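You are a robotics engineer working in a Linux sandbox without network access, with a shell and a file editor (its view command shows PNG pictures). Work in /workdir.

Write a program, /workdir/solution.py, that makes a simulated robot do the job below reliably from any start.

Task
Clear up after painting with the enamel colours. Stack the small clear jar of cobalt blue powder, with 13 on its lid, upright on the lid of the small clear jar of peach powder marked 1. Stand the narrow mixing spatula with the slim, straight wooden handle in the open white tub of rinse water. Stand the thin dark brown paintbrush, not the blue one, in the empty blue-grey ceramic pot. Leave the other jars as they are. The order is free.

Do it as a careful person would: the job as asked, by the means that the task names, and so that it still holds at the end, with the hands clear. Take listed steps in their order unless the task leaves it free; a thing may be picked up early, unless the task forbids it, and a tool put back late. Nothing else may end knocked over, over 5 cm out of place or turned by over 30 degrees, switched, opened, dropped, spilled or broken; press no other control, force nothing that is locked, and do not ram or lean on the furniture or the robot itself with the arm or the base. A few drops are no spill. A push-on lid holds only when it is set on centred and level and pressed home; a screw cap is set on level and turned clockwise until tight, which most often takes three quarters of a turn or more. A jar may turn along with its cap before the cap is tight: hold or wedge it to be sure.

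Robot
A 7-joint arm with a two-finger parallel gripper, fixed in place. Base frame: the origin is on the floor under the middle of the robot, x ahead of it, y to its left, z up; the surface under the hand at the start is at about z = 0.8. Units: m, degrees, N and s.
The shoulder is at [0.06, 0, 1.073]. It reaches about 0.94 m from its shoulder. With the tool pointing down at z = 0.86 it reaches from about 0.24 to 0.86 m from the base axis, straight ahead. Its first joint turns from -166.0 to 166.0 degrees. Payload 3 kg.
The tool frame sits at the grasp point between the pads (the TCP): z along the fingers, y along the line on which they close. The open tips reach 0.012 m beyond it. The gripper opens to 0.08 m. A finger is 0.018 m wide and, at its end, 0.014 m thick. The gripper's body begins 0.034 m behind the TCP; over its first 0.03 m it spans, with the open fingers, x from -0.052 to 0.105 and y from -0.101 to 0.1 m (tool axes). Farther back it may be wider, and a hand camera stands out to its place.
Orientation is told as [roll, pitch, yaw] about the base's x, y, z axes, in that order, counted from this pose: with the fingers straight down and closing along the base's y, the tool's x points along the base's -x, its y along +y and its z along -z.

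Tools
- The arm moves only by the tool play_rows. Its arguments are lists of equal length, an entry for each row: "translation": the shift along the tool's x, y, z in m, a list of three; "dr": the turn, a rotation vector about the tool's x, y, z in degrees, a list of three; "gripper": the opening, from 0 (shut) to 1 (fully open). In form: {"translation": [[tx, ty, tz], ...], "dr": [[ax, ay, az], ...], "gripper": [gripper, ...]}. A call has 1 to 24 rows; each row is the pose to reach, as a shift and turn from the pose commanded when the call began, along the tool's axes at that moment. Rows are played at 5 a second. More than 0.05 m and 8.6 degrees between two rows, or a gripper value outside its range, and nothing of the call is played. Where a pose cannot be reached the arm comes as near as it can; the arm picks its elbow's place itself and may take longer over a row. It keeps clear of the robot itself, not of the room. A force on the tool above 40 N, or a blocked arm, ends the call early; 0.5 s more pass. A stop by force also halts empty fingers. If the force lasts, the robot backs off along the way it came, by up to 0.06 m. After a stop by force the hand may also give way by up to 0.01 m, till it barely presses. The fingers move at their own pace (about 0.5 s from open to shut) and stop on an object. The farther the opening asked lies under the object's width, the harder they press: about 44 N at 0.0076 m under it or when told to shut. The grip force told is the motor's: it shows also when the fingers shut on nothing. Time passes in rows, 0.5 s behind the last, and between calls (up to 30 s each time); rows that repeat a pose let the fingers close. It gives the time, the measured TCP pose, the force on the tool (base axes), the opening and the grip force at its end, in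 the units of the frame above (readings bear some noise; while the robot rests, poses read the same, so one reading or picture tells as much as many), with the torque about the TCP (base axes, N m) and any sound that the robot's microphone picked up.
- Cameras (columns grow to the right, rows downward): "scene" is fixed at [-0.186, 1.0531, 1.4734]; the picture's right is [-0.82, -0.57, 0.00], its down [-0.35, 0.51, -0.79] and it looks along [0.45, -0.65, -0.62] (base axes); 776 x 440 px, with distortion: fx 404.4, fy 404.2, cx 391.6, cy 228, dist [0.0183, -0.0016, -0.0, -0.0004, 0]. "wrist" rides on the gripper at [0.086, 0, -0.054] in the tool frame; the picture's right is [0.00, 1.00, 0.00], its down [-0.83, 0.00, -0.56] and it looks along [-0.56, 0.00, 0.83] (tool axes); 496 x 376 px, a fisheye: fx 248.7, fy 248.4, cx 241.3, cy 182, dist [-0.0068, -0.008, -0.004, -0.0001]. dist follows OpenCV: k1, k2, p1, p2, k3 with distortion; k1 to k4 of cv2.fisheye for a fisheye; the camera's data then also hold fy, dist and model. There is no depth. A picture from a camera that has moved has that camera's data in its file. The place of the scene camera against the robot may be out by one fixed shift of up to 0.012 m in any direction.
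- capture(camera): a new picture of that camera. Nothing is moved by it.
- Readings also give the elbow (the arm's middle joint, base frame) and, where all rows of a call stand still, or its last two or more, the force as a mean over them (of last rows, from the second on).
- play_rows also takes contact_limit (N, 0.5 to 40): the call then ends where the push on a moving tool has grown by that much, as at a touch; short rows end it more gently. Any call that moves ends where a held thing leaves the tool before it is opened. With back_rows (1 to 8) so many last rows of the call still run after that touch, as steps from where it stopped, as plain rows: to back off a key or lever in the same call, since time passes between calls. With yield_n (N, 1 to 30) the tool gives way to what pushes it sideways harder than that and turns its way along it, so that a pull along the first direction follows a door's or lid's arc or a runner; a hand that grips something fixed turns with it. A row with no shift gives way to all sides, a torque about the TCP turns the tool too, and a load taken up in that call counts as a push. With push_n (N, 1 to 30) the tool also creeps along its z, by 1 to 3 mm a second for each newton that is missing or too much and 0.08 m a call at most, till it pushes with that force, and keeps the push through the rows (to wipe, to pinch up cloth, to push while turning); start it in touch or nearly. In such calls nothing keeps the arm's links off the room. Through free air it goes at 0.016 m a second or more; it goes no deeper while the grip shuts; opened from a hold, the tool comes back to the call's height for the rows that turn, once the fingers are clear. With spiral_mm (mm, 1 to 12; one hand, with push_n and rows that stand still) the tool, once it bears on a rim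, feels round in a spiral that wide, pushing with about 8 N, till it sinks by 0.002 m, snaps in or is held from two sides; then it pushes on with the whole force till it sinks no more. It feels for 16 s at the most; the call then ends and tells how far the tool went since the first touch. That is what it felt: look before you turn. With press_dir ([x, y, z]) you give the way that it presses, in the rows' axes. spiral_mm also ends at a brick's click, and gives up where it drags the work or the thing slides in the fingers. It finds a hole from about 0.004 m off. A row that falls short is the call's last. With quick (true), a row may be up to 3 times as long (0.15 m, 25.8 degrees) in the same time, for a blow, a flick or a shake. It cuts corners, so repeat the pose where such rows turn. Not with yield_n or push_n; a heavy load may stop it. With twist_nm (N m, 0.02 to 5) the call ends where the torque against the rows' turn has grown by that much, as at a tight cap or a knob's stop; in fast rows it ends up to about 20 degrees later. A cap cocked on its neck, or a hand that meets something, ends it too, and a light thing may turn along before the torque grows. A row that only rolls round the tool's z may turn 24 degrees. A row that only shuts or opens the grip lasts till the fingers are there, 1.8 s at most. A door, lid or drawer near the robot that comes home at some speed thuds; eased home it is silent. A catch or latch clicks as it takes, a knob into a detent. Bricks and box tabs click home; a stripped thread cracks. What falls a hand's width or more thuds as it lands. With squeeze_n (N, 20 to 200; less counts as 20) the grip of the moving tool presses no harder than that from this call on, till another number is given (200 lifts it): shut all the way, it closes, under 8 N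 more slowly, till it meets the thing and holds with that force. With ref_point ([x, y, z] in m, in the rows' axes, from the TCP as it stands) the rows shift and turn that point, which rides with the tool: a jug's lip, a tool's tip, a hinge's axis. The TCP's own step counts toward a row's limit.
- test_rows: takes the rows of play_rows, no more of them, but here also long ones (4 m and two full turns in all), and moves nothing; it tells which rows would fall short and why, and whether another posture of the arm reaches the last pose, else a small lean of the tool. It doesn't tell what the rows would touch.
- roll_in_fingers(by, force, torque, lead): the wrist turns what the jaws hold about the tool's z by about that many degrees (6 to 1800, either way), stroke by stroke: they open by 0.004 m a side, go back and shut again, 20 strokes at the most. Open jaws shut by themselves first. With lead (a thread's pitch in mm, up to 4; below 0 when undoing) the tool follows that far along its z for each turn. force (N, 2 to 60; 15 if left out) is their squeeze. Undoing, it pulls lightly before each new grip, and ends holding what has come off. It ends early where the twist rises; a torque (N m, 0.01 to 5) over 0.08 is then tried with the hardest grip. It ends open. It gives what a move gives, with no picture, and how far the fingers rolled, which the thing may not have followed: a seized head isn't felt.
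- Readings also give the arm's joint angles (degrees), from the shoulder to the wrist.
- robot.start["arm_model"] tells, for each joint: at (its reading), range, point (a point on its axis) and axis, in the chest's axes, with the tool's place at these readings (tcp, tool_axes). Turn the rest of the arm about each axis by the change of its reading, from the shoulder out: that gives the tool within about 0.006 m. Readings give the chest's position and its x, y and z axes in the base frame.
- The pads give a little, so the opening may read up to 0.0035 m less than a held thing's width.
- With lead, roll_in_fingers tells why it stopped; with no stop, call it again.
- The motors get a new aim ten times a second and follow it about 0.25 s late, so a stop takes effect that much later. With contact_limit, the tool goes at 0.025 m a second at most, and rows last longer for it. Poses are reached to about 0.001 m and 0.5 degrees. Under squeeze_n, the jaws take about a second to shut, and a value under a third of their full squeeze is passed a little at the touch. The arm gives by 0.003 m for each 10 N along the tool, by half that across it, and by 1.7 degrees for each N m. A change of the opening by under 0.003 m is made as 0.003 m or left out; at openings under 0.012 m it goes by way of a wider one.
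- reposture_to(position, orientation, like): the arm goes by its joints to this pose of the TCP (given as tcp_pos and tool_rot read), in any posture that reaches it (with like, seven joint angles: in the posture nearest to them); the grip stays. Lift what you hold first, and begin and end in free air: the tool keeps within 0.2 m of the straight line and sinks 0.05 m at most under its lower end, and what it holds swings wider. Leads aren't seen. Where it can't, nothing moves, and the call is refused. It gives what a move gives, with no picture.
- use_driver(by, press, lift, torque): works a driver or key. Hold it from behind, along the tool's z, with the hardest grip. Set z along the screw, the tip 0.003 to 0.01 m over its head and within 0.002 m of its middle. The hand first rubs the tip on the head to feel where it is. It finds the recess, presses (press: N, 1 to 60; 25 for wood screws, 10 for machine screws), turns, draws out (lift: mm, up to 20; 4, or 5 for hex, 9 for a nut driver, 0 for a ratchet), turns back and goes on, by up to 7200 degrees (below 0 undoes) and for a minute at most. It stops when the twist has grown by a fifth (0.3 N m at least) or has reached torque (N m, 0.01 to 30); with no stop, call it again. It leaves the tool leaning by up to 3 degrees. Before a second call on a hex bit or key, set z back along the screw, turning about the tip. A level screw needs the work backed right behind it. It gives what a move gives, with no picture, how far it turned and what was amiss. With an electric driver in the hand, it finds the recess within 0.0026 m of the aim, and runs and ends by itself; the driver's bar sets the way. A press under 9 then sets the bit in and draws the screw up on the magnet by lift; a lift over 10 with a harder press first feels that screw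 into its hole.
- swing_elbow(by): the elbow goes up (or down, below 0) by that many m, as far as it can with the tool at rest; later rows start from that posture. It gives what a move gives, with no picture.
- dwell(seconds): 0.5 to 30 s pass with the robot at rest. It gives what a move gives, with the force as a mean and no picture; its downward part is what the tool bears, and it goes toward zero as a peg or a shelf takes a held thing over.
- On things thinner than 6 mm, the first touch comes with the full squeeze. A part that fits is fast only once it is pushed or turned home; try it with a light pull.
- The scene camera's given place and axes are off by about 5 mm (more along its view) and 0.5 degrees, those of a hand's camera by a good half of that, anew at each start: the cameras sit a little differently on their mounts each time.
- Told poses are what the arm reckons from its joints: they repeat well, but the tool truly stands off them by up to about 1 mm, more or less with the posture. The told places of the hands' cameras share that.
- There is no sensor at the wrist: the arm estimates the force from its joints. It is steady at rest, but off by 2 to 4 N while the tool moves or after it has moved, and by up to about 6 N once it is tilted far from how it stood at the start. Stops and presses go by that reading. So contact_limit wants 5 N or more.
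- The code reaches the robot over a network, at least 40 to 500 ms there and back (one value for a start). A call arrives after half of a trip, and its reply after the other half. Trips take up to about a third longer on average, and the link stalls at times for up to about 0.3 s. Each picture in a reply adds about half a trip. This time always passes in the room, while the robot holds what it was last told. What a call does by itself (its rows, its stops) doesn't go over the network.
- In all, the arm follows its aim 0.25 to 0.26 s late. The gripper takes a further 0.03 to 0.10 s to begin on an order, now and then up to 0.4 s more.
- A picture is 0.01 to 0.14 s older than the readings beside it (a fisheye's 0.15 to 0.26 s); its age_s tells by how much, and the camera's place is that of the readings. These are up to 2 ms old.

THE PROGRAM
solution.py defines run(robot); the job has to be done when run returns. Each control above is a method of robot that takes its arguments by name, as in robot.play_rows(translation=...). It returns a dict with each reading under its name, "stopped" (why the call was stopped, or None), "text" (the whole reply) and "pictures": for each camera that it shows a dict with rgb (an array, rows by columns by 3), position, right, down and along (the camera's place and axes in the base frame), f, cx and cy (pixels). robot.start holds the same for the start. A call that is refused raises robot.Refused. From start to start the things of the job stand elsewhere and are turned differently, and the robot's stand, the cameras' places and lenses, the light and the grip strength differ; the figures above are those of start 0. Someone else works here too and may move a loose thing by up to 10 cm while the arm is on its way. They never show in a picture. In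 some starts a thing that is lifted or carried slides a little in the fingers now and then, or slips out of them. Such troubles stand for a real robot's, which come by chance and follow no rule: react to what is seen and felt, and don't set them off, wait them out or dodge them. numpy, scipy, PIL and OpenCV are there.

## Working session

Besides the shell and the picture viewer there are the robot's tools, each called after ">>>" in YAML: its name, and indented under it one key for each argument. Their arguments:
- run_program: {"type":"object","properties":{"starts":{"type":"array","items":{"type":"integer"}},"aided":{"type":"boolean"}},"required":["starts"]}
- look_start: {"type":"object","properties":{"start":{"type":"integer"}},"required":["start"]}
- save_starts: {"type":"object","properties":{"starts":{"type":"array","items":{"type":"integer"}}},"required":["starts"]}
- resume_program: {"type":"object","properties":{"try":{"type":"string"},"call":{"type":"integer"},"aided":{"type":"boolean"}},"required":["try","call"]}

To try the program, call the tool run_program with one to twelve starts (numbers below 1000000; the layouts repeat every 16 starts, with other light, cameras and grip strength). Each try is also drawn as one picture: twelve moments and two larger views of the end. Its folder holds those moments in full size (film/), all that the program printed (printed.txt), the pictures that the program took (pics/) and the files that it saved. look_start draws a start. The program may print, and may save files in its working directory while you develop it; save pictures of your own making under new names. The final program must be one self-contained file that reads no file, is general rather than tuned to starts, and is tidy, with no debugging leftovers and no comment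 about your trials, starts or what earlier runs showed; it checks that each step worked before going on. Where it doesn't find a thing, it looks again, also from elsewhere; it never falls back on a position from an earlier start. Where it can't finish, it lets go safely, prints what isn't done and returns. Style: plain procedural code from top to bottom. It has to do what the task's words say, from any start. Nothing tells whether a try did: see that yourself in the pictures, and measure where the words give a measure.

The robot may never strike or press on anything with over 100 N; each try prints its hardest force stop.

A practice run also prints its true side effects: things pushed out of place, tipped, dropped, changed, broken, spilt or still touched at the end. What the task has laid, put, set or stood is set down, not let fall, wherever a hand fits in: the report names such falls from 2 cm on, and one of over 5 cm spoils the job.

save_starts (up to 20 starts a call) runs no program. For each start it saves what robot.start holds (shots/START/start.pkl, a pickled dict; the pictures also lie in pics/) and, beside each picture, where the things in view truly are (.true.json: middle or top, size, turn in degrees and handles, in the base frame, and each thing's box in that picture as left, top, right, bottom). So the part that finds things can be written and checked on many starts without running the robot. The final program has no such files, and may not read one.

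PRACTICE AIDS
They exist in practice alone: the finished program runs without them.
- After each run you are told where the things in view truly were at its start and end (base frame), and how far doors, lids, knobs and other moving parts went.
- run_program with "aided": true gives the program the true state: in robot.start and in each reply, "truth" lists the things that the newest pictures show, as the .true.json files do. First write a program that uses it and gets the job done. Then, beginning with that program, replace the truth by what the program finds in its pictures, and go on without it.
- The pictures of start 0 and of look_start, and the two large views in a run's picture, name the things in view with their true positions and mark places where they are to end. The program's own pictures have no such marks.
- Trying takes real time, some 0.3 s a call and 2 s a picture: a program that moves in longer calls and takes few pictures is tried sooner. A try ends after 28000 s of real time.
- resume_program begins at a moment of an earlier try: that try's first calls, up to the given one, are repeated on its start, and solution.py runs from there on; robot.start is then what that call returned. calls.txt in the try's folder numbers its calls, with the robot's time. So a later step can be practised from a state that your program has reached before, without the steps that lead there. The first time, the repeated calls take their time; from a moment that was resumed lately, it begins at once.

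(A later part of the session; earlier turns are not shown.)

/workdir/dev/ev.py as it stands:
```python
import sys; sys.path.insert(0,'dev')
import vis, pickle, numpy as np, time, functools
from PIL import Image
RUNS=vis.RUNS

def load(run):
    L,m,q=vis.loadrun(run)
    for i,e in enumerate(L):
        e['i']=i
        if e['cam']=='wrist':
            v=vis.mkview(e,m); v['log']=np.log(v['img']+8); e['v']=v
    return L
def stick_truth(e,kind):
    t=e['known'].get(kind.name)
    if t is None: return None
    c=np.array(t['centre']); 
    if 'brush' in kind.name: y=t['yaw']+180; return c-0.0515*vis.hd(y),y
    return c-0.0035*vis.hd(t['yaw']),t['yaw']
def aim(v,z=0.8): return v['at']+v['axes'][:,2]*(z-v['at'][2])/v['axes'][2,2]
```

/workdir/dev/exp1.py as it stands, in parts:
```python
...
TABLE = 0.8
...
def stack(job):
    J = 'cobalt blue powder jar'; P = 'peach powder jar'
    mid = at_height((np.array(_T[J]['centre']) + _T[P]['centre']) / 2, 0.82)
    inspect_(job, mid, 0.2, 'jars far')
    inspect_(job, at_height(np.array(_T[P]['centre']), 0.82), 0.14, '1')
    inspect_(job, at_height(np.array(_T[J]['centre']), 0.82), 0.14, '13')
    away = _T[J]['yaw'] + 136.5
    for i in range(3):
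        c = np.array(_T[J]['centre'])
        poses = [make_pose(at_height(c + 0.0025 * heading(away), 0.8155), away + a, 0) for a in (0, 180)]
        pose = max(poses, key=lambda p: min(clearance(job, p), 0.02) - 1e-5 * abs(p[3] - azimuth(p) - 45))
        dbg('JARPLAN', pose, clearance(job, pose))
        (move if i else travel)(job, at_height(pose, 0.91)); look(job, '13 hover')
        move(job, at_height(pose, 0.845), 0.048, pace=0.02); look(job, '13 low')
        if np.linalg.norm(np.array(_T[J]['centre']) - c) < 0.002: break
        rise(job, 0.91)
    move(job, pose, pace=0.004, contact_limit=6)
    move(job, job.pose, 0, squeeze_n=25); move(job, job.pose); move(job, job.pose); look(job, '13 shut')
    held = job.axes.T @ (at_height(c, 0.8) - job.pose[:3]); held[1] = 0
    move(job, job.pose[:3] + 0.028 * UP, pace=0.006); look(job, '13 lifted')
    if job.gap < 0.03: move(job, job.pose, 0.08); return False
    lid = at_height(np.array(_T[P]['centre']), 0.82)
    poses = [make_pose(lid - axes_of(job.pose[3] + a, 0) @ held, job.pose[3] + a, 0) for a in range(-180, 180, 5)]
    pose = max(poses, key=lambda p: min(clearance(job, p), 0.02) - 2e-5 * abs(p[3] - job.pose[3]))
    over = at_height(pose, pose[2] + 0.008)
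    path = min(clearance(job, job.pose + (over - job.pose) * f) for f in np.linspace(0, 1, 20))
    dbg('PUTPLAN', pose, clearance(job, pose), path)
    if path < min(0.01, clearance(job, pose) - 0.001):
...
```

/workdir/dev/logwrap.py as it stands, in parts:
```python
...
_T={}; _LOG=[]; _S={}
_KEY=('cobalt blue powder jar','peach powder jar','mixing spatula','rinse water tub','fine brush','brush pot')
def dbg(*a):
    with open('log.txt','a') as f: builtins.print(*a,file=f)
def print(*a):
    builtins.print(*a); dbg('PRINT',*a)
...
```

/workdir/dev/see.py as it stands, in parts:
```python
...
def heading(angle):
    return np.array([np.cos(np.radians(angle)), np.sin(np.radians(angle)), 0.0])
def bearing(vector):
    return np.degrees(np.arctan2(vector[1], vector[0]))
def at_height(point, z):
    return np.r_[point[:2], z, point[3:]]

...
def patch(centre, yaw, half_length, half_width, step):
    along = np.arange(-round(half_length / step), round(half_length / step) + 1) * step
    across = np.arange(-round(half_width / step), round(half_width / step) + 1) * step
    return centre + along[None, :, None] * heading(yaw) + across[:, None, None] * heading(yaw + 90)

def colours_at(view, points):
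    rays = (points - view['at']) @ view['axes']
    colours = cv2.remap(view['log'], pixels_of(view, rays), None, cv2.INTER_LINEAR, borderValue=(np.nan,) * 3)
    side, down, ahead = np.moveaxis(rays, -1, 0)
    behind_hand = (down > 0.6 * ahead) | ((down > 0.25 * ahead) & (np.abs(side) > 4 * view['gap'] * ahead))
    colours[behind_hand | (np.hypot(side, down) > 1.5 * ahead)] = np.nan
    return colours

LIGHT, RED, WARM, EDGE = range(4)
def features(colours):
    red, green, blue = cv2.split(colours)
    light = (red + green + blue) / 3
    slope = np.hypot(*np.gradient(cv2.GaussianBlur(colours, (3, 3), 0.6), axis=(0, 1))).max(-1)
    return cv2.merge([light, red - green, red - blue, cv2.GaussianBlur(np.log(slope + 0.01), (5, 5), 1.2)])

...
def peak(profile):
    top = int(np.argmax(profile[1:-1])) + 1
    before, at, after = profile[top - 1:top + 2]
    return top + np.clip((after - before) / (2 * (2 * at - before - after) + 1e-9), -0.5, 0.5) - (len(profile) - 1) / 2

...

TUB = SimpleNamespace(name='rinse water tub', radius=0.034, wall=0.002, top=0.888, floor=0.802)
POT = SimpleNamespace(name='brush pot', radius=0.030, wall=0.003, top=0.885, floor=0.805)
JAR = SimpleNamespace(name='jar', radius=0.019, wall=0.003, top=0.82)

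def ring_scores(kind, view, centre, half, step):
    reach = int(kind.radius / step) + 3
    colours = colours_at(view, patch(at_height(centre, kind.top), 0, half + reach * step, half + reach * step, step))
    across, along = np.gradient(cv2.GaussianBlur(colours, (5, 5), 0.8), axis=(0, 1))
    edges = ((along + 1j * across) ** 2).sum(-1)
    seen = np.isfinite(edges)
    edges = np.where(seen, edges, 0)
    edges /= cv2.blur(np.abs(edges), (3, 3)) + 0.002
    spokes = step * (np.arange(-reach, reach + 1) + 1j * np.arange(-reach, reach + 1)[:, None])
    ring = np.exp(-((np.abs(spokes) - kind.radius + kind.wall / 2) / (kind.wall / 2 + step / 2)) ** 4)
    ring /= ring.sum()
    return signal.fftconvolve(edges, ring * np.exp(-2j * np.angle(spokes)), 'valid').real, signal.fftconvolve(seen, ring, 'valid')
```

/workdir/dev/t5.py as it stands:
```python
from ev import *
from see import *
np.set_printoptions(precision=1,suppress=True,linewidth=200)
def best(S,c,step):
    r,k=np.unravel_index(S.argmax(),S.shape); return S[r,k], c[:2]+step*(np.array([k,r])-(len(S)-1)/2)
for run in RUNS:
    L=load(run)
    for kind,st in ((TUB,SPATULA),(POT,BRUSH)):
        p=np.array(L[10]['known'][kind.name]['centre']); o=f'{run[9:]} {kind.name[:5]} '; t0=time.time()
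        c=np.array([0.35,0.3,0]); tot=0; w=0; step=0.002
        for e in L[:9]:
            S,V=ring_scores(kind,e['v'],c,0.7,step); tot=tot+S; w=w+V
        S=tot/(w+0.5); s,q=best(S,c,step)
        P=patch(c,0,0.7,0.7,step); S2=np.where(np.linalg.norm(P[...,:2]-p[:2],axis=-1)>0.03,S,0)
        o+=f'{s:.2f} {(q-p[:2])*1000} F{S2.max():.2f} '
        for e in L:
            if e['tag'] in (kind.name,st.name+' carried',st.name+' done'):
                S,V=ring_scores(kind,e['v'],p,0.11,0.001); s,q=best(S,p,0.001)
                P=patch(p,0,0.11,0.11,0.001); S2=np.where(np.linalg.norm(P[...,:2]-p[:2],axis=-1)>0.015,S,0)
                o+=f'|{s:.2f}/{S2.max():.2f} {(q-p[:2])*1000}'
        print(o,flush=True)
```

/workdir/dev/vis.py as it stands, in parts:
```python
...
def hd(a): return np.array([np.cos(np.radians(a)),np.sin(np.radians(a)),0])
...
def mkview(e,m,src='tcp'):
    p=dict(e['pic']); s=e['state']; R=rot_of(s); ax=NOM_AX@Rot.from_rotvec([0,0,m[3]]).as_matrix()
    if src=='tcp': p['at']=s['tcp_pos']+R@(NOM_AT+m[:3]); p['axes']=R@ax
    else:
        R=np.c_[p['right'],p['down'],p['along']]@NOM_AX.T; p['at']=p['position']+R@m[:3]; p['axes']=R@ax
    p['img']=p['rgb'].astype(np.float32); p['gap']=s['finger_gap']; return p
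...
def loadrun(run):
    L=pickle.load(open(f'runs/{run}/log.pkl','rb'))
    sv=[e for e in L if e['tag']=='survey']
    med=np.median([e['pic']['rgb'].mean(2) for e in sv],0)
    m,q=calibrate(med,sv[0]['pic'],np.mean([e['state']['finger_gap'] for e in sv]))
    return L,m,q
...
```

View /workdir/view/a.png

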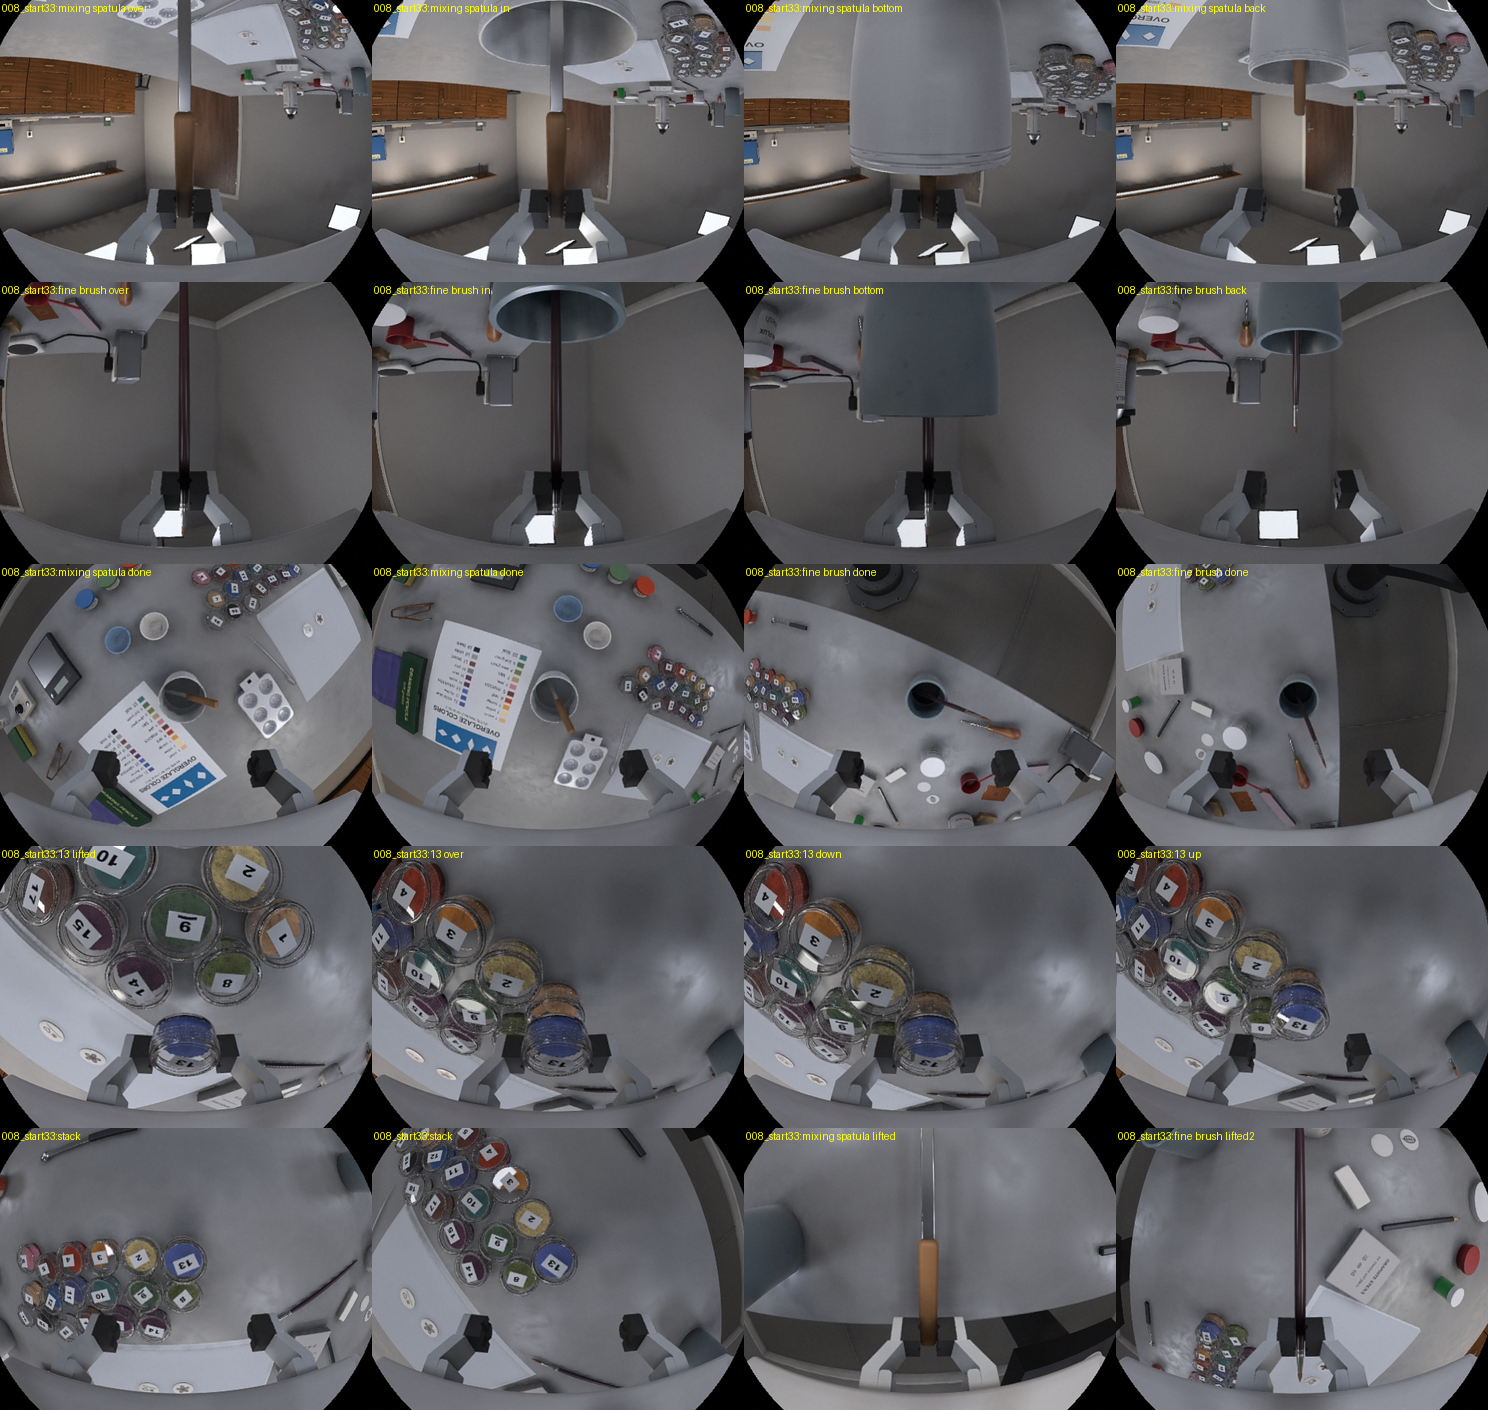

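```bash
cd /workdir && python3 - <<'E'
s=open('dev/see.py').read()
s=s.replace("radius=0.034, wall=0.002,","radius=0.034, lip=0.033,").replace("radius=0.030, wall=0.003,","radius=0.030, lip=0.027,").replace("radius=0.019, wall=0.003,","radius=0.019, lip=0.018,")
s=s.replace("np.exp(-((np.abs(spokes) - kind.radius + kind.wall / 2) / (kind.wall / 2 + step / 2)) ** 4)","np.exp(-((np.abs(spokes) - kind.lip) / (0.001 + step / 2)) ** 2)")
open('dev/see.py','w').write(s)
s=open('dev/t5.py').read()
s=s.replace("(kind.name,st.name+' carried',st.name+' done')","(kind.name,st.name+' carried',st.name+' in')").replace("print(o,","print(o[:150],")
open('dev/t5.py','w').write(s)
E
timeout 550 python3 dev/t5.py
```

```text
32 rinse 0.66 [ 1. -1.] F0.47 |0.83/0.44 [ 1. -2.]|0.89/0.44 [0. 0.]|0.86/0.43 [ 1. -2.]|0.89/0.43 [-1.  0.]|0.86/0.44 [ 1. -2.]|0.89/0.44 [0. 0.]
32 brush 0.80 [1. 0.] F0.56 |0.84/0.48 [ 1. -1.]|0.82/0.44 [ 1. -1.]|0.56/0.31 [ 0. -4.]|0.36/0.36 [28. 96.]
38 rinse 0.67 [ 2. -1.] F0.43 |0.87/0.39 [-1. -1.]|0.90/0.43 [0. 1.]|0.52/0.25 [ 1. -1.]|0.60/0.31 [-2. -1.]
38 brush 0.84 [ 0. -1.] F0.66 |0.91/0.45 [0. 0.]|0.86/0.47 [ 1. -1.]|0.63/0.32 [0. 0.]|0.49/0.32 [ 0. -1.]
42 rinse 0.70 [0. 2.] F0.37 |0.85/0.35 [ 1. -2.]|0.90/0.44 [-1.  1.]|0.48/0.25 [2. 0.]|0.48/0.27 [-1. -1.]
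42 brush 0.78 [1. 1.] F0.60 |0.88/0.45 [0. 0.]|0.88/0.45 [1. 0.]|0.60/0.28 [1. 0.]|0.44/0.44 [41. 51.]
33 rinse 0.69 [-0. -1.] F0.38 |0.80/0.47 [0. 1.]|0.91/0.50 [0. 1.]|0.66/0.29 [ 1. -1.]|0.58/0.34 [ 0. -1.]
33 brush 0.90 [ 0. -1.] F0.57 |0.87/0.53 [-1. -1.]|0.87/0.49 [ 0. -1.]|0.60/0.33 [ 1. -1.]|0.73/0.53 [-1. -1.]
34 rinse 0.64 [ 1. -4.] F0.44 |0.79/0.44 [ 1. -2.]|0.81/0.40 [ 1. -1.]|0.60/0.40 [1. 0.]|0.61/0.25 [ 0. -1.]
34 brush 0.93 [3. 1.] F0.53 |0.90/0.39 [1. 0.]|0.90/0.45 [1. 0.]|0.63/0.28 [1. 0.]|0.64/0.37 [ 0. -1.]
35 rinse 0.67 [-1. -2.] F0.39 |0.82/0.46 [1. 0.]|0.89/0.46 [0. 0.]|0.55/0.33 [ 1. -2.]|0.53/0.30 [ 1. -2.]
35 brush 0.89 [ 0. -1.] F0.58 |0.89/0.50 [ 0. -1.]|0.86/0.48 [ 1. -1.]|0.58/0.34 [ 1. -1.]|0.59/0.27 [ 2. -1.]
36 rinse 0.72 [-1.  1.] F0.36 |0.82/0.58 [0. 1.]|0.83/0.49 [ 0. -1.]|0.61/0.28 [-1.  0.]|0.52/0.30 [0. 0.]
36 brush 0.88 [0. 0.] F0.58 |0.88/0.48 [-1.  0.]|0.86/0.46 [0. 0.]|0.87/0.48 [-1.  0.]|0.86/0.44 [-1.  0.]|0.60/0.28 [ 0. -1.]|0.74/0.29 [-1.  0.]
37 rinse 0.68 [ 0. -1.] F0.37 |0.79/0.43 [1. 1.]|0.87/0.51 [ 1. -1.]|0.53/0.33 [1. 0.]|0.54/0.26 [0. 0.]
37 brush 0.83 [ 1. -2.] F0.61 |0.86/0.49 [0. 0.]|0.86/0.46 [0. 0.]|0.59/0.32 [0. 0.]|0.76/0.53 [-1.  0.]
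39 rinse 0.68 [-2.  1.] F0.38 |0.85/0.39 [-1. -1.]|0.89/0.44 [0. 1.]|0.58/0.32 [-1.  1.]|0.43/0.24 [-2.  0.]
39 brush 0.77 [ 1. -1.] F0.53 |0.86/0.44 [-1.  0.]|0.84/0.44 [0. 0.]|0.62/0.27 [0. 0.]|0.75/0.30 [-1.  0.]
40 rinse 0.64 [-0. -0.] F0.35 |0.86/0.44 [-1. -2.]|0.90/0.47 [-2.  1.]|0.60/0.31 [-1.  0.]|0.39/0.22 [-1. -1.]
40 brush 0.77 [-1.  1.] F0.63 |0.86/0.45 [ 0. -1.]|0.85/0.47 [ 0. -1.]|0.85/0.47 [ 0. -1.]|0.86/0.49 [ 0. -1.]|0.61/0.29 [0. 0.]|0.73/0.46 [ 0. -1.]
41 rinse 0.73 [ 1. -0.] F0.38 |0.82/0.54 [1. 1.]|0.89/0.55 [0. 1.]|0.78/0.55 [0. 0.]|0.89/0.55 [0. 1.]|0.78/0.55 [-1. -1.]|0.89/0.55 [0. 1.]
41 brush 0.91 [ 1. -1.] F0.55 |0.90/0.46 [0. 0.]|0.90/0.46 [1. 0.]|0.63/0.28 [0. 0.]|0.80/0.49 [0. 1.]
43 rinse 0.63 [-3.  0.] F0.37 |0.86/0.46 [-2. -2.]|0.91/0.44 [-1.  0.]|0.57/0.35 [-1. -1.]|0.43/0.29 [-2. -2.]
43 brush 0.84 [-1. -4.] F0.55 |0.87/0.52 [-1. -2.]|0.84/0.47 [ 1. -2.]|0.58/0.31 [ 1. -1.]|0.64/0.29 [ 0. -1.]
44 rinse 0.73 [-1. -1.] F0.45 |0.89/0.43 [-1. -2.]|0.91/0.44 [-1.  0.]|0.60/0.30 [-1.  0.]|0.63/0.25 [-1.  0.]
44 brush 0.81 [ 1. -1.] F0.53 |0.90/0.47 [ 0. -1.]|0.88/0.49 [ 1. -1.]|0.62/0.28 [ 1. -1.]|0.68/0.32 [ 0. -1.]
45 rinse 0.66 [-2.  3.] F0.36 |0.83/0.57 [-1.  2.]|0.87/0.48 [1. 1.]|0.64/0.26 [0. 1.]|0.68/0.24 [0. 2.]
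45 brush 0.89 [-1.  0.] F0.53 |0.94/0.39 [-1.  0.]|0.91/0.39 [-1.  0.]|0.61/0.24 [-1.  0.]|0.81/0.27 [-2.  1.]
46 rinse 0.68 [ 1. -3.] F0.40 |0.80/0.56 [0. 1.]|0.87/0.56 [0. 1.]|0.79/0.53 [0. 1.]|0.89/0.56 [0. 1.]|0.79/0.54 [1. 1.]|0.89/0.56 [0. 1.]|0.57/0.28 [
46 brush 0.82 [ 3. -2.] F0.52 |0.89/0.45 [ 0. -1.]|0.90/0.42 [0. 0.]|0.62/0.33 [0. 0.]|0.63/0.48 [ 0. -2.]
```

```bash
cd /workdir && cat > dev/t6.py <<'E'
from ev import *
from see import *
import collections
np.set_printoptions(precision=2,suppress=True,linewidth=200)
C=collections.defaultdict(list); R=collections.defaultdict(list)
def best(S,c,step):
    r,k=np.unravel_index(S.argmax(),S.shape); return S[r,k], c[:2]+step*np.array([peak(S[r]),peak(S[:,k])])
for run in RUNS:
    L=load(run)
    px=np.vstack([e['v']['log'][20:230:4,60:440:4].reshape(-1,3) for e in L[:9]]); px=px[px.mean(1)>np.median(px.mean(1))]
    wb=np.median(px-px.mean(1,keepdims=True),0)
    e0=[e for e in L if e['tag']=='13'][-1]; K=e0['known']
    for n,t in K.items():
        if 'powder jar' not in n: continue
        c=at_height(np.array(t['centre']),0.82)
        for tag,es in (('s',L[:9]),('c',[e for e in L if e['tag'] in('1','13')])):
            e=min(es,key=lambda e:np.linalg.norm(e['v']['at']-c))
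            col=colours_at(e['v'],patch(at_height(c,0.812),0,0.011,0.011,0.001)).reshape(-1,3)-wb
            ch=np.c_[col[:,0]-col[:,1],col[:,0]-col[:,2]]; ch=ch[np.isfinite(ch[:,0])]
            if len(ch)<50: continue
            m=np.linalg.norm(ch,axis=1); C[n,tag].append(np.median(ch[m>np.percentile(m,65)],0))
    for n,tags in (('cobalt blue powder jar',('jars far','13','13 hover','13 low')),('peach powder jar',('jars far','1','13 hover','13 lifted'))):
        c=at_height(np.array(K[n]['centre']),0.82)
        for tag in tags:
            for i,e in enumerate([e for e in L if e['tag']==tag]):
                for lip in (0.016,0.017,0.018,0.019):
                    JAR.lip=lip
                    S,V=ring_scores(JAR,e['v'],c,0.008,0.0005); s,q=best(S,c,0.0005)
                    d=(q-c[:2]); a=bearing(c-e['v']['at'])
                    R[n[:5],tag,i,lip].append([s,d@heading(a)[:2]*1000,d@heading(a+90)[:2]*1000])
for k,v in sorted(C.items()): v=np.array(v); print(k[0][:8],k[1],len(v),v.mean(0),v.std(0),end=' | ' if k[1]=='c' else '\n')
for k,v in R.items():
    v=np.array(v)
    if k[2]==0: print(k,v.mean(0),v.std(0),np.abs(v).max(0)[1:])
E
timeout 550 python3 dev/t6.py
```

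```text
black po c 1 [0.05 0.07] [0. 0.] | black po s 15 [0.02 0.02] [0.01 0.03]
brown po c 2 [0.29 0.39] [0.01 0.01] | brown po s 2 [0.25 0.33] [0.01 0.03]
cobalt b c 15 [-0.13 -0.54] [0.   0.01] | cobalt b s 15 [-0.11 -0.51] [0.01 0.03]
grey pow s 15 [-0.01 -0.03] [0.01 0.01]
leaf gre c 15 [-0.18  0.03] [0.   0.01] | leaf gre s 15 [-0.15  0.03] [0.02 0.01]
maroon p c 8 [0.44 0.49] [0.01 0.01] | maroon p s 10 [0.31 0.33] [0.11 0.13]
olive gr c 14 [-0.07  0.32] [0.   0.01] | olive gr s 14 [-0.06  0.29] [0.01 0.02]
orange p c 13 [0.3  0.61] [0.06 0.18] | orange p s 12 [0.3  0.65] [0.04 0.14]
peach po c 15 [0.24 0.51] [0. 0.] | peach po s 15 [0.22 0.47] [0.01 0.03]
pink pow s 12 [0.3  0.26] [0.17 0.14]
plum pow c 15 [0.33 0.11] [0. 0.] | plum pow s 15 [0.26 0.09] [0.05 0.01]
purple p c 15 [0.28 0.07] [0.01 0.  ] | purple p s 15 [0.25 0.06] [0.01 0.01]
red powd c 10 [0.78 1.01] [0.02 0.02] | red powd s 10 [0.72 0.92] [0.02 0.04]
tan powd s 15 [0.19 0.42] [0.01 0.03]
teal pow c 5 [-0.34 -0.33] [0. 0.] | teal pow s 5 [-0.27 -0.27] [0.03 0.03]
violet b c 2 [-0.05 -0.37] [0. 0.] | violet b s 2 [-0.03 -0.3 ] [0.   0.02]
white po c 6 [0.01 0.02] [0.01 0.02] | white po s 6 [-0. -0.] [0.01 0.02]
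yellow p c 15 [0.11 0.47] [0. 0.] | yellow p s 15 [0.1  0.42] [0.   0.02]
('cobal', 'jars far', 0, 0.016) [ 0.51 -1.26  0.05] [0.03 0.79 0.79] [3.18 2.17]
('cobal', 'jars far', 0, 0.017) [ 0.48 -1.91  0.6 ] [0.03 0.96 0.93] [4.04 2.57]
('cobal', 'jars far', 0, 0.018) [ 0.45 -3.01  0.69] [0.04 0.88 0.71] [4.74 1.75]
('cobal', 'jars far', 0, 0.019) [0.38 1.2  0.08] [0.03 1.52 1.13] [3.72 2.36]
('cobal', '13', 0, 0.016) [ 0.59 -1.21  0.81] [0.03 1.02 0.87] [2.68 2.49]
('cobal', '13', 0, 0.017) [ 0.58 -1.91  1.58] [0.03 0.96 0.71] [3.89 2.66]
('cobal', '13', 0, 0.018) [ 0.52 -2.18  0.51] [0.04 0.75 0.68] [3.72 1.52]
('cobal', '13', 0, 0.019) [ 0.41 -1.05  0.04] [0.04 1.26 0.64] [4.78 1.17]
('cobal', '13 hover', 0, 0.016) [ 0.55 -0.57  0.4 ] [0.03 0.67 0.82] [1.79 1.81]
('cobal', '13 hover', 0, 0.017) [ 0.54 -0.76  1.22] [0.02 0.93 0.68] [2.32 2.42]
('cobal', '13 hover', 0, 0.018) [ 0.51 -2.76  0.55] [0.03 0.75 0.76] [4.16 2.07]
('cobal', '13 hover', 0, 0.019) [ 0.46 -3.53 -0.07] [0.02 1.04 0.76] [5.04 1.39]
('cobal', '13 low', 0, 0.016) [ 0.46 -0.33 -1.12] [0.04 0.83 0.81] [1.76 2.26]
('cobal', '13 low', 0, 0.017) [ 0.53 -0.47 -0.52] [0.03 0.79 0.81] [2.01 1.92]
('cobal', '13 low', 0, 0.018) [ 0.48 -1.53  0.01] [0.03 1.04 0.82] [3.72 1.38]
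('cobal', '13 low', 0, 0.019) [ 0.44 -2.54 -0.08] [0.02 0.82 0.78] [4.36 1.37]
('peach', 'jars far', 0, 0.016) [ 0.57 -1.32 -0.53] [0.03 0.92 0.99] [3.22 2.14]
('peach', 'jars far', 0, 0.017) [ 0.53 -2.56  0.35] [0.02 0.8  1.47] [3.68 3.27]
('peach', 'jars far', 0, 0.018) [ 0.44 -2.23 -0.24] [0.03 1.12 1.21] [3.92 2.29]
('peach', 'jars far', 0, 0.019) [ 0.37 -1.86 -1.12] [0.03 1.77 1.38] [5.98 4.8 ]
('peach', '1', 0, 0.016) [ 0.59 -2.18 -0.55] [0.02 1.38 1.08] [5.18 2.4 ]
('peach', '1', 0, 0.017) [ 0.55 -2.38  0.47] [0.02 0.57 1.68] [3.24 2.71]
('peach', '1', 0, 0.018) [ 0.48 -2.37 -0.13] [0.03 0.63 0.69] [3.55 1.18]
('peach', '1', 0, 0.019) [ 0.39 -1.2  -0.43] [0.02 0.62 0.56] [2.33 1.25]
('peach', '13 hover', 0, 0.016) [ 0.62 -0.92  0.51] [0.03 0.58 0.55] [1.87 1.56]
('peach', '13 hover', 0, 0.017) [ 0.6  -1.53  2.29] [0.02 0.75 0.58] [2.74 3.53]
('peach', '13 hover', 0, 0.018) [ 0.57 -2.49  1.25] [0.03 0.65 0.59] [3.59 2.31]
('peach', '13 hover', 0, 0.019) [ 0.47 -3.72  1.45] [0.03 1.03 0.57] [5.39 2.7 ]
('peach', '13 lifted', 0, 0.016) [ 0.67 -1.56  0.96] [0.04 0.76 0.44] [3.06 1.77]
('peach', '13 lifted', 0, 0.017) [ 0.64 -3.3   1.11] [0.04 1.2  0.64] [4.95 2.7 ]
('peach', '13 lifted', 0, 0.018) [ 0.61 -3.44  0.55] [0.02 0.82 0.4 ] [5.16 1.21]
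('peach', '13 lifted', 0, 0.019) [ 0.51 -3.86 -0.33] [0.03 1.57 0.69] [6.34 1.7 ]
```

```bash
cd /workdir && cat > dev/t4.py <<'E'
from ev import *
from see import *
import collections
A=collections.defaultdict(list)
for run in RUNS:
    L=load(run); K=[e for e in L if e['tag']=='13'][-1]['known']
    for n,t in K.items():
        if 'powder jar' not in n: continue
        c=at_height(np.array(t['centre']),0.82)
        es=[e for e in L if e['tag'] in ('1','13','13 low','13 lifted')]
        if 'cobalt' in n: es=[e for e in es if e['tag']=='13']
        if 'peach' in n: es=[e for e in es if e['tag']=='1']
        for e in sorted(es,key=lambda e:np.linalg.norm((e['v']['at']-c)[:2])/(e['v']['at']-c)[2])[:2]:
            st=colours_at(e['v'],patch(c,t['yaw'],0.02,0.02,0.0001))
            if np.isfinite(st).all(): A[n].append((np.exp(st)-8).astype(np.float32))
ims=[]; out={}
for n in ['cobalt blue','peach','yellow','orange','plum','violet blue']:
    a=A[n+' powder jar']; ref=a[0].mean(2); sh=[]
    for x in a:
        m=cv2.matchTemplate(x.mean(2),ref[110:290,90:310],cv2.TM_CCOEFF_NORMED); r,k=np.unravel_index(m.argmax(),m.shape); sh.append((r-110,k-90))
    sh=np.array(sh,float); print(n,len(a),sh.std(0)/10); sh-=sh.mean(0)
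    im=np.median([ndimage.shift(x,(-s[0],-s[1],0),order=1,mode='nearest') for x,s in zip(a,sh)],0); out[n]=im
    im=im[::-1].copy(); im[::50,::5]=(0,255,0); im[::5,::50]=(0,255,0); ims.append(im)
pickle.dump(out,open('dev/labels.pkl','wb'))
im=np.vstack([np.hstack(ims[:3]),np.hstack(ims[3:])]); Image.fromarray(np.clip(im*1.1,0,255).astype(np.uint8)).save('view/a.png')
E
python3 dev/t4.py
```

```text
cobalt blue 30 [0.74237607 0.60174746]
peach 30 [0.63108372 0.47759816]
yellow 26 [0.71773806 0.41388619]
orange 13 [0.59723228 0.45715871]
plum 30 [0.83522452 0.46582066]
violet blue 2 [0.7  0.05]
```

View /workdir/view/a.png

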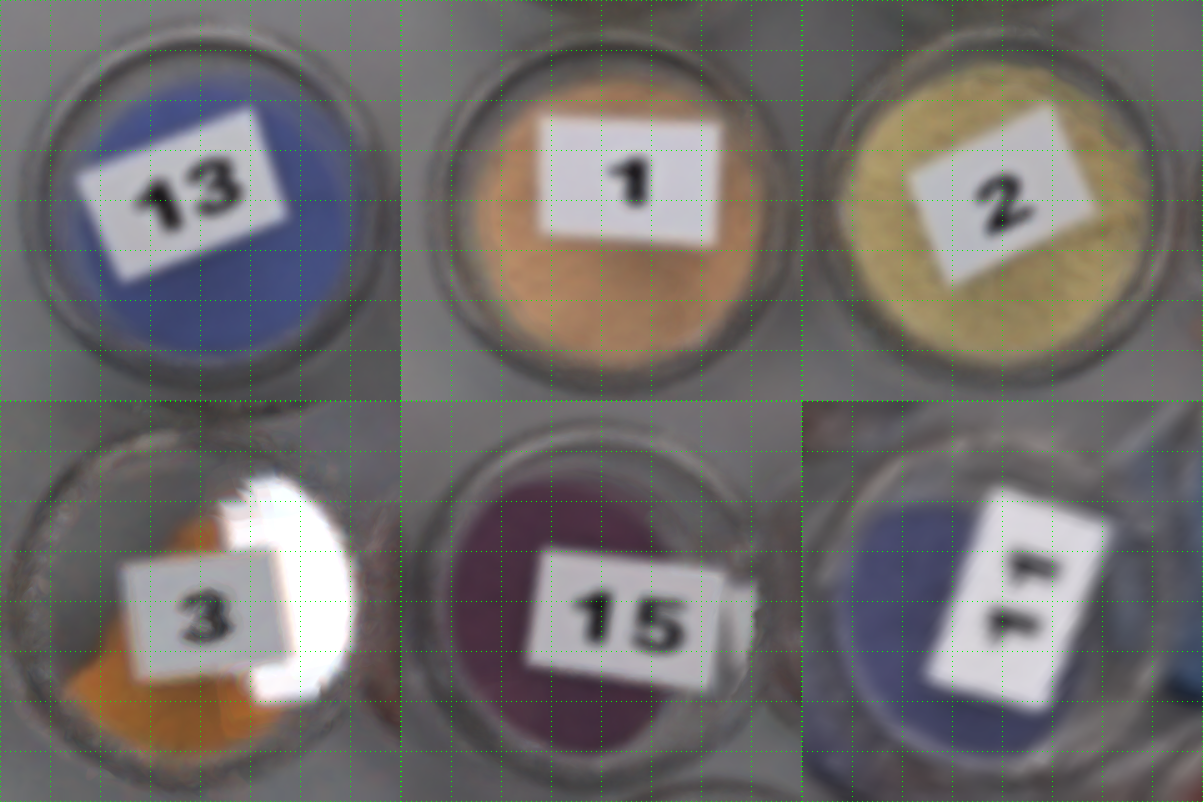

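```bash
cd /workdir && cat >> dev/see.py <<'E'

DIGITS = {'1': [(-1.4, 1.0), (0.5, 1.9), (0.5, -1.9)],
          '2': [(-1.3, 1.3), (-0.5, 2.0), (0.8, 2.0), (1.3, 1.0), (-1.3, -2.0), (1.4, -2.0)],
          '3': [(-1.3, 1.5), (0, 2.1), (1.3, 1.3), (0, 0.1), (1.5, -1.0), (0, -2.1), (-1.4, -1.4)],
          '7': [(-1.4, 2.0), (1.4, 2.0), (-0.4, -2.0)]}
COBALT = SimpleNamespace(name='cobalt blue powder jar', number='13', rivals=('11', '12'), tint=(-0.12, -0.52), label=(-0.0013, 0.0011))
PEACH = SimpleNamespace(name='peach powder jar', number='1', rivals=('2', '3', '7'), tint=(0.23, 0.49), label=(0.0024, 0.0025))
JAR_HEIGHT = 0.02

def label_picture(number):
    canvas = np.full((160, 220), 0.35, np.float32)
    canvas[21:139, 19:201] = 1
    for i, digit in enumerate(number):
        stroke = 10 * (np.array(DIGITS[digit]) + [5.9 * (i - (len(number) - 1) / 2), 0]) + [110, 80]
        cv2.polylines(canvas, [stroke.round().astype(np.int32)], False, 0, 14)
    return cv2.resize(cv2.GaussianBlur(canvas, (0, 0), 4), None, fx=0.25, fy=0.25, interpolation=cv2.INTER_AREA)

def powder_map(kind, view, centre, half):
    chart = features(colours_at(view, patch(at_height(centre, TABLE + 0.012), 0, half, half, 0.002)))
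    likeness = np.exp(-np.sum(((chart[..., RED:EDGE] - kind.tint) / [0.06, 0.13]) ** 2, -1))
    return ndimage.gaussian_filter(np.nan_to_num(likeness), 4), np.isfinite(likeness)

def summits(scores, centre, step, count):
    rows, columns = np.nonzero(scores == ndimage.maximum_filter(scores, round(0.04 / step)))
    order = np.argsort(-scores[rows, columns])[:count]
    middle = (len(scores) - 1) / 2
    return [(scores[row, column], centre + step * np.array([column - middle, row - middle, 0])) for row, column in zip(rows[order], columns[order])]

def read_lid(kind, view, lid, dbg=None):
    labels = {number: label_picture(number) for number in (kind.number, *kind.rivals)}
    readings = []
    for yaw in range(0, 360, 5):
        chart = np.exp(colours_at(view, patch(lid, yaw, 0.024, 0.021, 0.0004))).min(-1)
        chart = np.nan_to_num(chart, nan=100)
        for number, label in labels.items():
            match = cv2.matchTemplate(chart, label, cv2.TM_CCOEFF_NORMED)
            _, score, _, spot = cv2.minMaxLoc(match)
            along, across = 0.0004 * (spot - (np.array(match.shape[::-1]) - 1) / 2) - kind.label
            readings.append((score, number, lid + along * heading(yaw) + across * heading(yaw + 90), yaw))
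    score, number, lid, yaw = max(readings, key=lambda reading: reading[0])
    if dbg is not None: dbg.append((max(r[0] for r in readings if r[1]!=number), max(r[0] for r in readings if r[1]==number and abs((r[3]-yaw+180)%360-180)>90)))
    return score, number, lid
E
cat > dev/ev.py <<'E'
import sys; sys.path.insert(0,'dev')
import vis, pickle, numpy as np, time, functools
from PIL import Image
RUNS=vis.RUNS

def load(run):
    L,m,q=vis.loadrun(run)
    px=np.log(np.vstack([e['pic']['rgb'][20:230:4,60:440:4].reshape(-1,3) for e in L[:9]])+8.); px=px[px.mean(1)>np.median(px.mean(1))]
    wb=np.median(px-px.mean(1,keepdims=True),0).astype(np.float32)
    for i,e in enumerate(L):
        e['i']=i
        if e['cam']=='wrist':
            v=vis.mkview(e,m); v['log']=np.log(v['img']+8)-wb; e['v']=v
    return L
def stick_truth(e,kind):
    t=e['known'].get(kind.name)
    if t is None: return None
    c=np.array(t['centre']); 
    if 'brush' in kind.name: y=t['yaw']+180; return c-0.0515*vis.hd(y),y
    return c-0.0035*vis.hd(t['yaw']),t['yaw']
def aim(v,z=0.8): return v['at']+v['axes'][:,2]*(z-v['at'][2])/v['axes'][2,2]
E
cat > dev/t6.py <<'E'
from ev import *
from see import *
import collections
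np.set_printoptions(precision=2,suppress=True,linewidth=200)
R=collections.defaultdict(list)
for run in RUNS:
    L=load(run); K=[e for e in L if e['tag']=='13'][-1]['known']; o=run[9:]+' '
    for kind,tags in ((COBALT,('jars far','13','13 hover','13 low','stack')),(PEACH,('jars far','1','13 hover','13 lifted'))):
        c=at_height(np.array(K[kind.name]['centre']),0.82)
        M=[powder_map(kind,e['v'],np.array([0.35,0.3,0]),0.7) for e in L[:9]]
        S=sum(m[0] for m in M)/(sum(m[1] for m in M)+0.5)
        o+=' '.join(f'{s:.2f}@{np.linalg.norm((q-c)[:2])*1000:.0f}' for s,q in summits(S,np.array([0.35,0.3,0]),0.002,4))+' | '
        for tag in tags:
            for i,e in enumerate([e for e in L if e['tag']==tag]):
                cc=at_height(np.array(e['known'][kind.name]['centre']),0.84) if tag=='stack' else c
                cand=summits(powder_map(kind,e['v'],cc,0.12)[0],cc,0.002,3); v=e['v']
                res=[]
                for s0,q0 in cand[:1]:
                    q0=at_height(q0,0.812)
                    for z in (0.82,0.84):
                        q=q0+(v['at']-q0)*(z-0.82)/(v['at'][2]-0.812); d=[]
                        s,n,q=read_lid(kind,v,at_height(q,z),d); res.append((s,n,q,d[0],s0))
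                res.sort(key=lambda r:-r[0]); s,n,q,d,s0=res[0]
                if n!=kind.number or np.linalg.norm(q-cc)>0.003: print('BAD',run,tag,i,kind.number,s,n,(q-cc)*1000,s0); continue
                a=K[kind.name]['yaw']+(22 if kind is COBALT else -3)
                R[kind.number,tag,i].append([s0,s,s-d[0],s-d[1],s-res[1][0],(q-cc)@heading(a)*1000,(q-cc)@heading(a+90)*1000])
    print(o,flush=True)
for k,v in R.items():
    v=np.array(v); print(k,len(v),v.mean(0),v.min(0)[:5],v.std(0)[5:])
E
time timeout 570 python3 dev/t6.py
```

```text
32 0.15@7 0.09@991 0.04@399 0.03@177 | 0.21@9 0.21@773 0.21@178 0.20@811 | 
38 0.18@7 0.06@402 0.03@532 0.03@169 | 0.66@556 0.25@107 0.24@9 0.15@413 | 
42 0.13@6 0.09@968 0.05@390 0.03@172 | 0.28@750 0.26@119 0.26@865 0.26@8 | 
33 0.20@6 0.05@530 0.04@402 0.03@169 | 0.40@522 0.30@7 0.23@187 0.16@200 | 
BAD 008_start34 13 low 0 13 0.7763321399688721 12 [ 1.32 -0.28  0.  ] 0.29001189160034174
34 0.18@2 0.06@536 0.05@403 0.03@165 | 0.52@537 0.42@574 0.24@5 0.23@178 | 
35 0.22@6 0.05@532 0.04@407 0.03@168 | 0.84@539 0.27@7 0.25@135 0.17@197 | 
36 0.15@8 0.05@396 0.04@531 0.03@171 | 0.29@9 0.29@108 0.15@724 0.13@764 | 
37 0.13@6 0.05@403 0.04@167 0.02@531 | 0.41@522 0.29@7 0.25@189 0.24@201 | 
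BAD 008_start39 13 low 0 13 0.533589243888855 11 [-16.62 -16.53  20.  ] 0.2544068860136327
39 0.16@6 0.04@396 0.04@534 0.03@169 | 0.26@130 0.22@9 0.16@461 0.14@408 | 
40 0.14@978 0.11@8 0.04@389 0.03@175 | 0.26@10 0.23@726 0.22@187 0.22@792 | 
41 0.25@5 0.07@531 0.04@394 0.03@177 | 0.55@545 0.29@7 0.21@183 0.16@201 | 
43 0.13@9 0.09@950 0.05@388 0.03@531 | 0.28@11 0.22@248 0.21@696 0.20@733 | 
44 0.18@6 0.07@536 0.04@406 0.03@169 | 0.42@528 0.29@7 0.22@142 0.22@119 | 
BAD 008_start45 stack 0 13 0.9167109131813049 12 [-0.52  0.33  0.  ] 0.4436225786476403
45 0.18@8 0.12@975 0.05@533 0.04@391 | 0.45@895 0.31@710 0.28@8 0.26@730 | 
BAD 008_start46 13 hover 0 13 0.6666064858436584 12 [-0.02 -0.87  0.  ] 0.2917012852679114
BAD 008_start46 13 low 0 13 0.555002748966217 12 [-0.25 -0.66  0.  ] 0.245520574300094
46 0.22@8 0.09@1013 0.07@534 0.06@958 | 0.27@7 0.21@181 0.18@783 0.16@857 | 
('13', 'jars far', 0) 15 [ 0.33  0.89  0.01  0.06  0.08 -0.1  -0.53] [0.3  0.88 0.   0.04 0.06] [0.81 0.8 ]
('13', 'jars far', 1) 15 [ 0.34  0.91  0.01  0.07  0.09  0.62 -0.02] [0.31 0.9  0.   0.05 0.07] [0.63 0.66]
('13', '13', 0) 15 [ 0.36  0.93  0.01  0.07  0.15 -0.17 -0.4 ] [0.33 0.92 0.   0.06 0.12] [0.75 0.65]
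('13', '13', 1) 15 [ 0.38  0.93  0.01  0.07  0.14  0.44 -0.06] [0.37 0.92 0.   0.05 0.1 ] [0.67 0.57]
('13', '13 hover', 0) 14 [ 0.32  0.62  0.    0.06  0.12  0.65 -0.33] [0.27 0.54 0.   0.05 0.06] [0.75 0.76]
('13', '13 low', 0) 12 [ 0.32  0.68  0.01  0.09  0.2   0.4  -1.11] [0.26 0.58 0.   0.06 0.02] [0.87 0.67]
('13', 'stack', 0) 14 [ 0.42  0.93  0.01  0.08  0.22  0.13 -0.63] [0.39 0.92 0.   0.06 0.18] [0.65 0.51]
('13', 'stack', 1) 15 [ 0.42  0.93  0.01  0.08  0.22  0.69 -0.3 ] [0.39 0.91 0.   0.05 0.19] [0.62 0.48]
('1', 'jars far', 0) 15 [ 0.42  0.95  0.02  0.03  0.07  0.13 -0.54] [0.4  0.94 0.01 0.01 0.05] [0.46 0.76]
('1', 'jars far', 1) 15 [0.33 0.96 0.02 0.03 0.07 0.58 0.17] [0.31 0.95 0.01 0.02 0.05] [0.43 0.57]
('1', '1', 0) 15 [ 0.43  0.96  0.02  0.03  0.1   0.17 -0.52] [0.41 0.95 0.02 0.02 0.09] [0.42 0.69]
('1', '1', 1) 15 [ 0.4   0.96  0.02  0.04  0.11  0.48 -0.05] [0.38 0.95 0.02 0.03 0.09] [0.48 0.51]
('1', '13 hover', 0) 15 [ 0.29  0.95  0.02  0.04  0.14  0.36 -0.01] [0.28 0.94 0.01 0.03 0.12] [0.6  0.58]
('1', '13 lifted', 0) 15 [ 0.24  0.91  0.02  0.06  0.43  0.33 -0.08] [0.21 0.87 0.01 0.05 0.38] [0.71 0.51]
real	1m27.957s
user	1m27.782s
sys	0m1.075s
```

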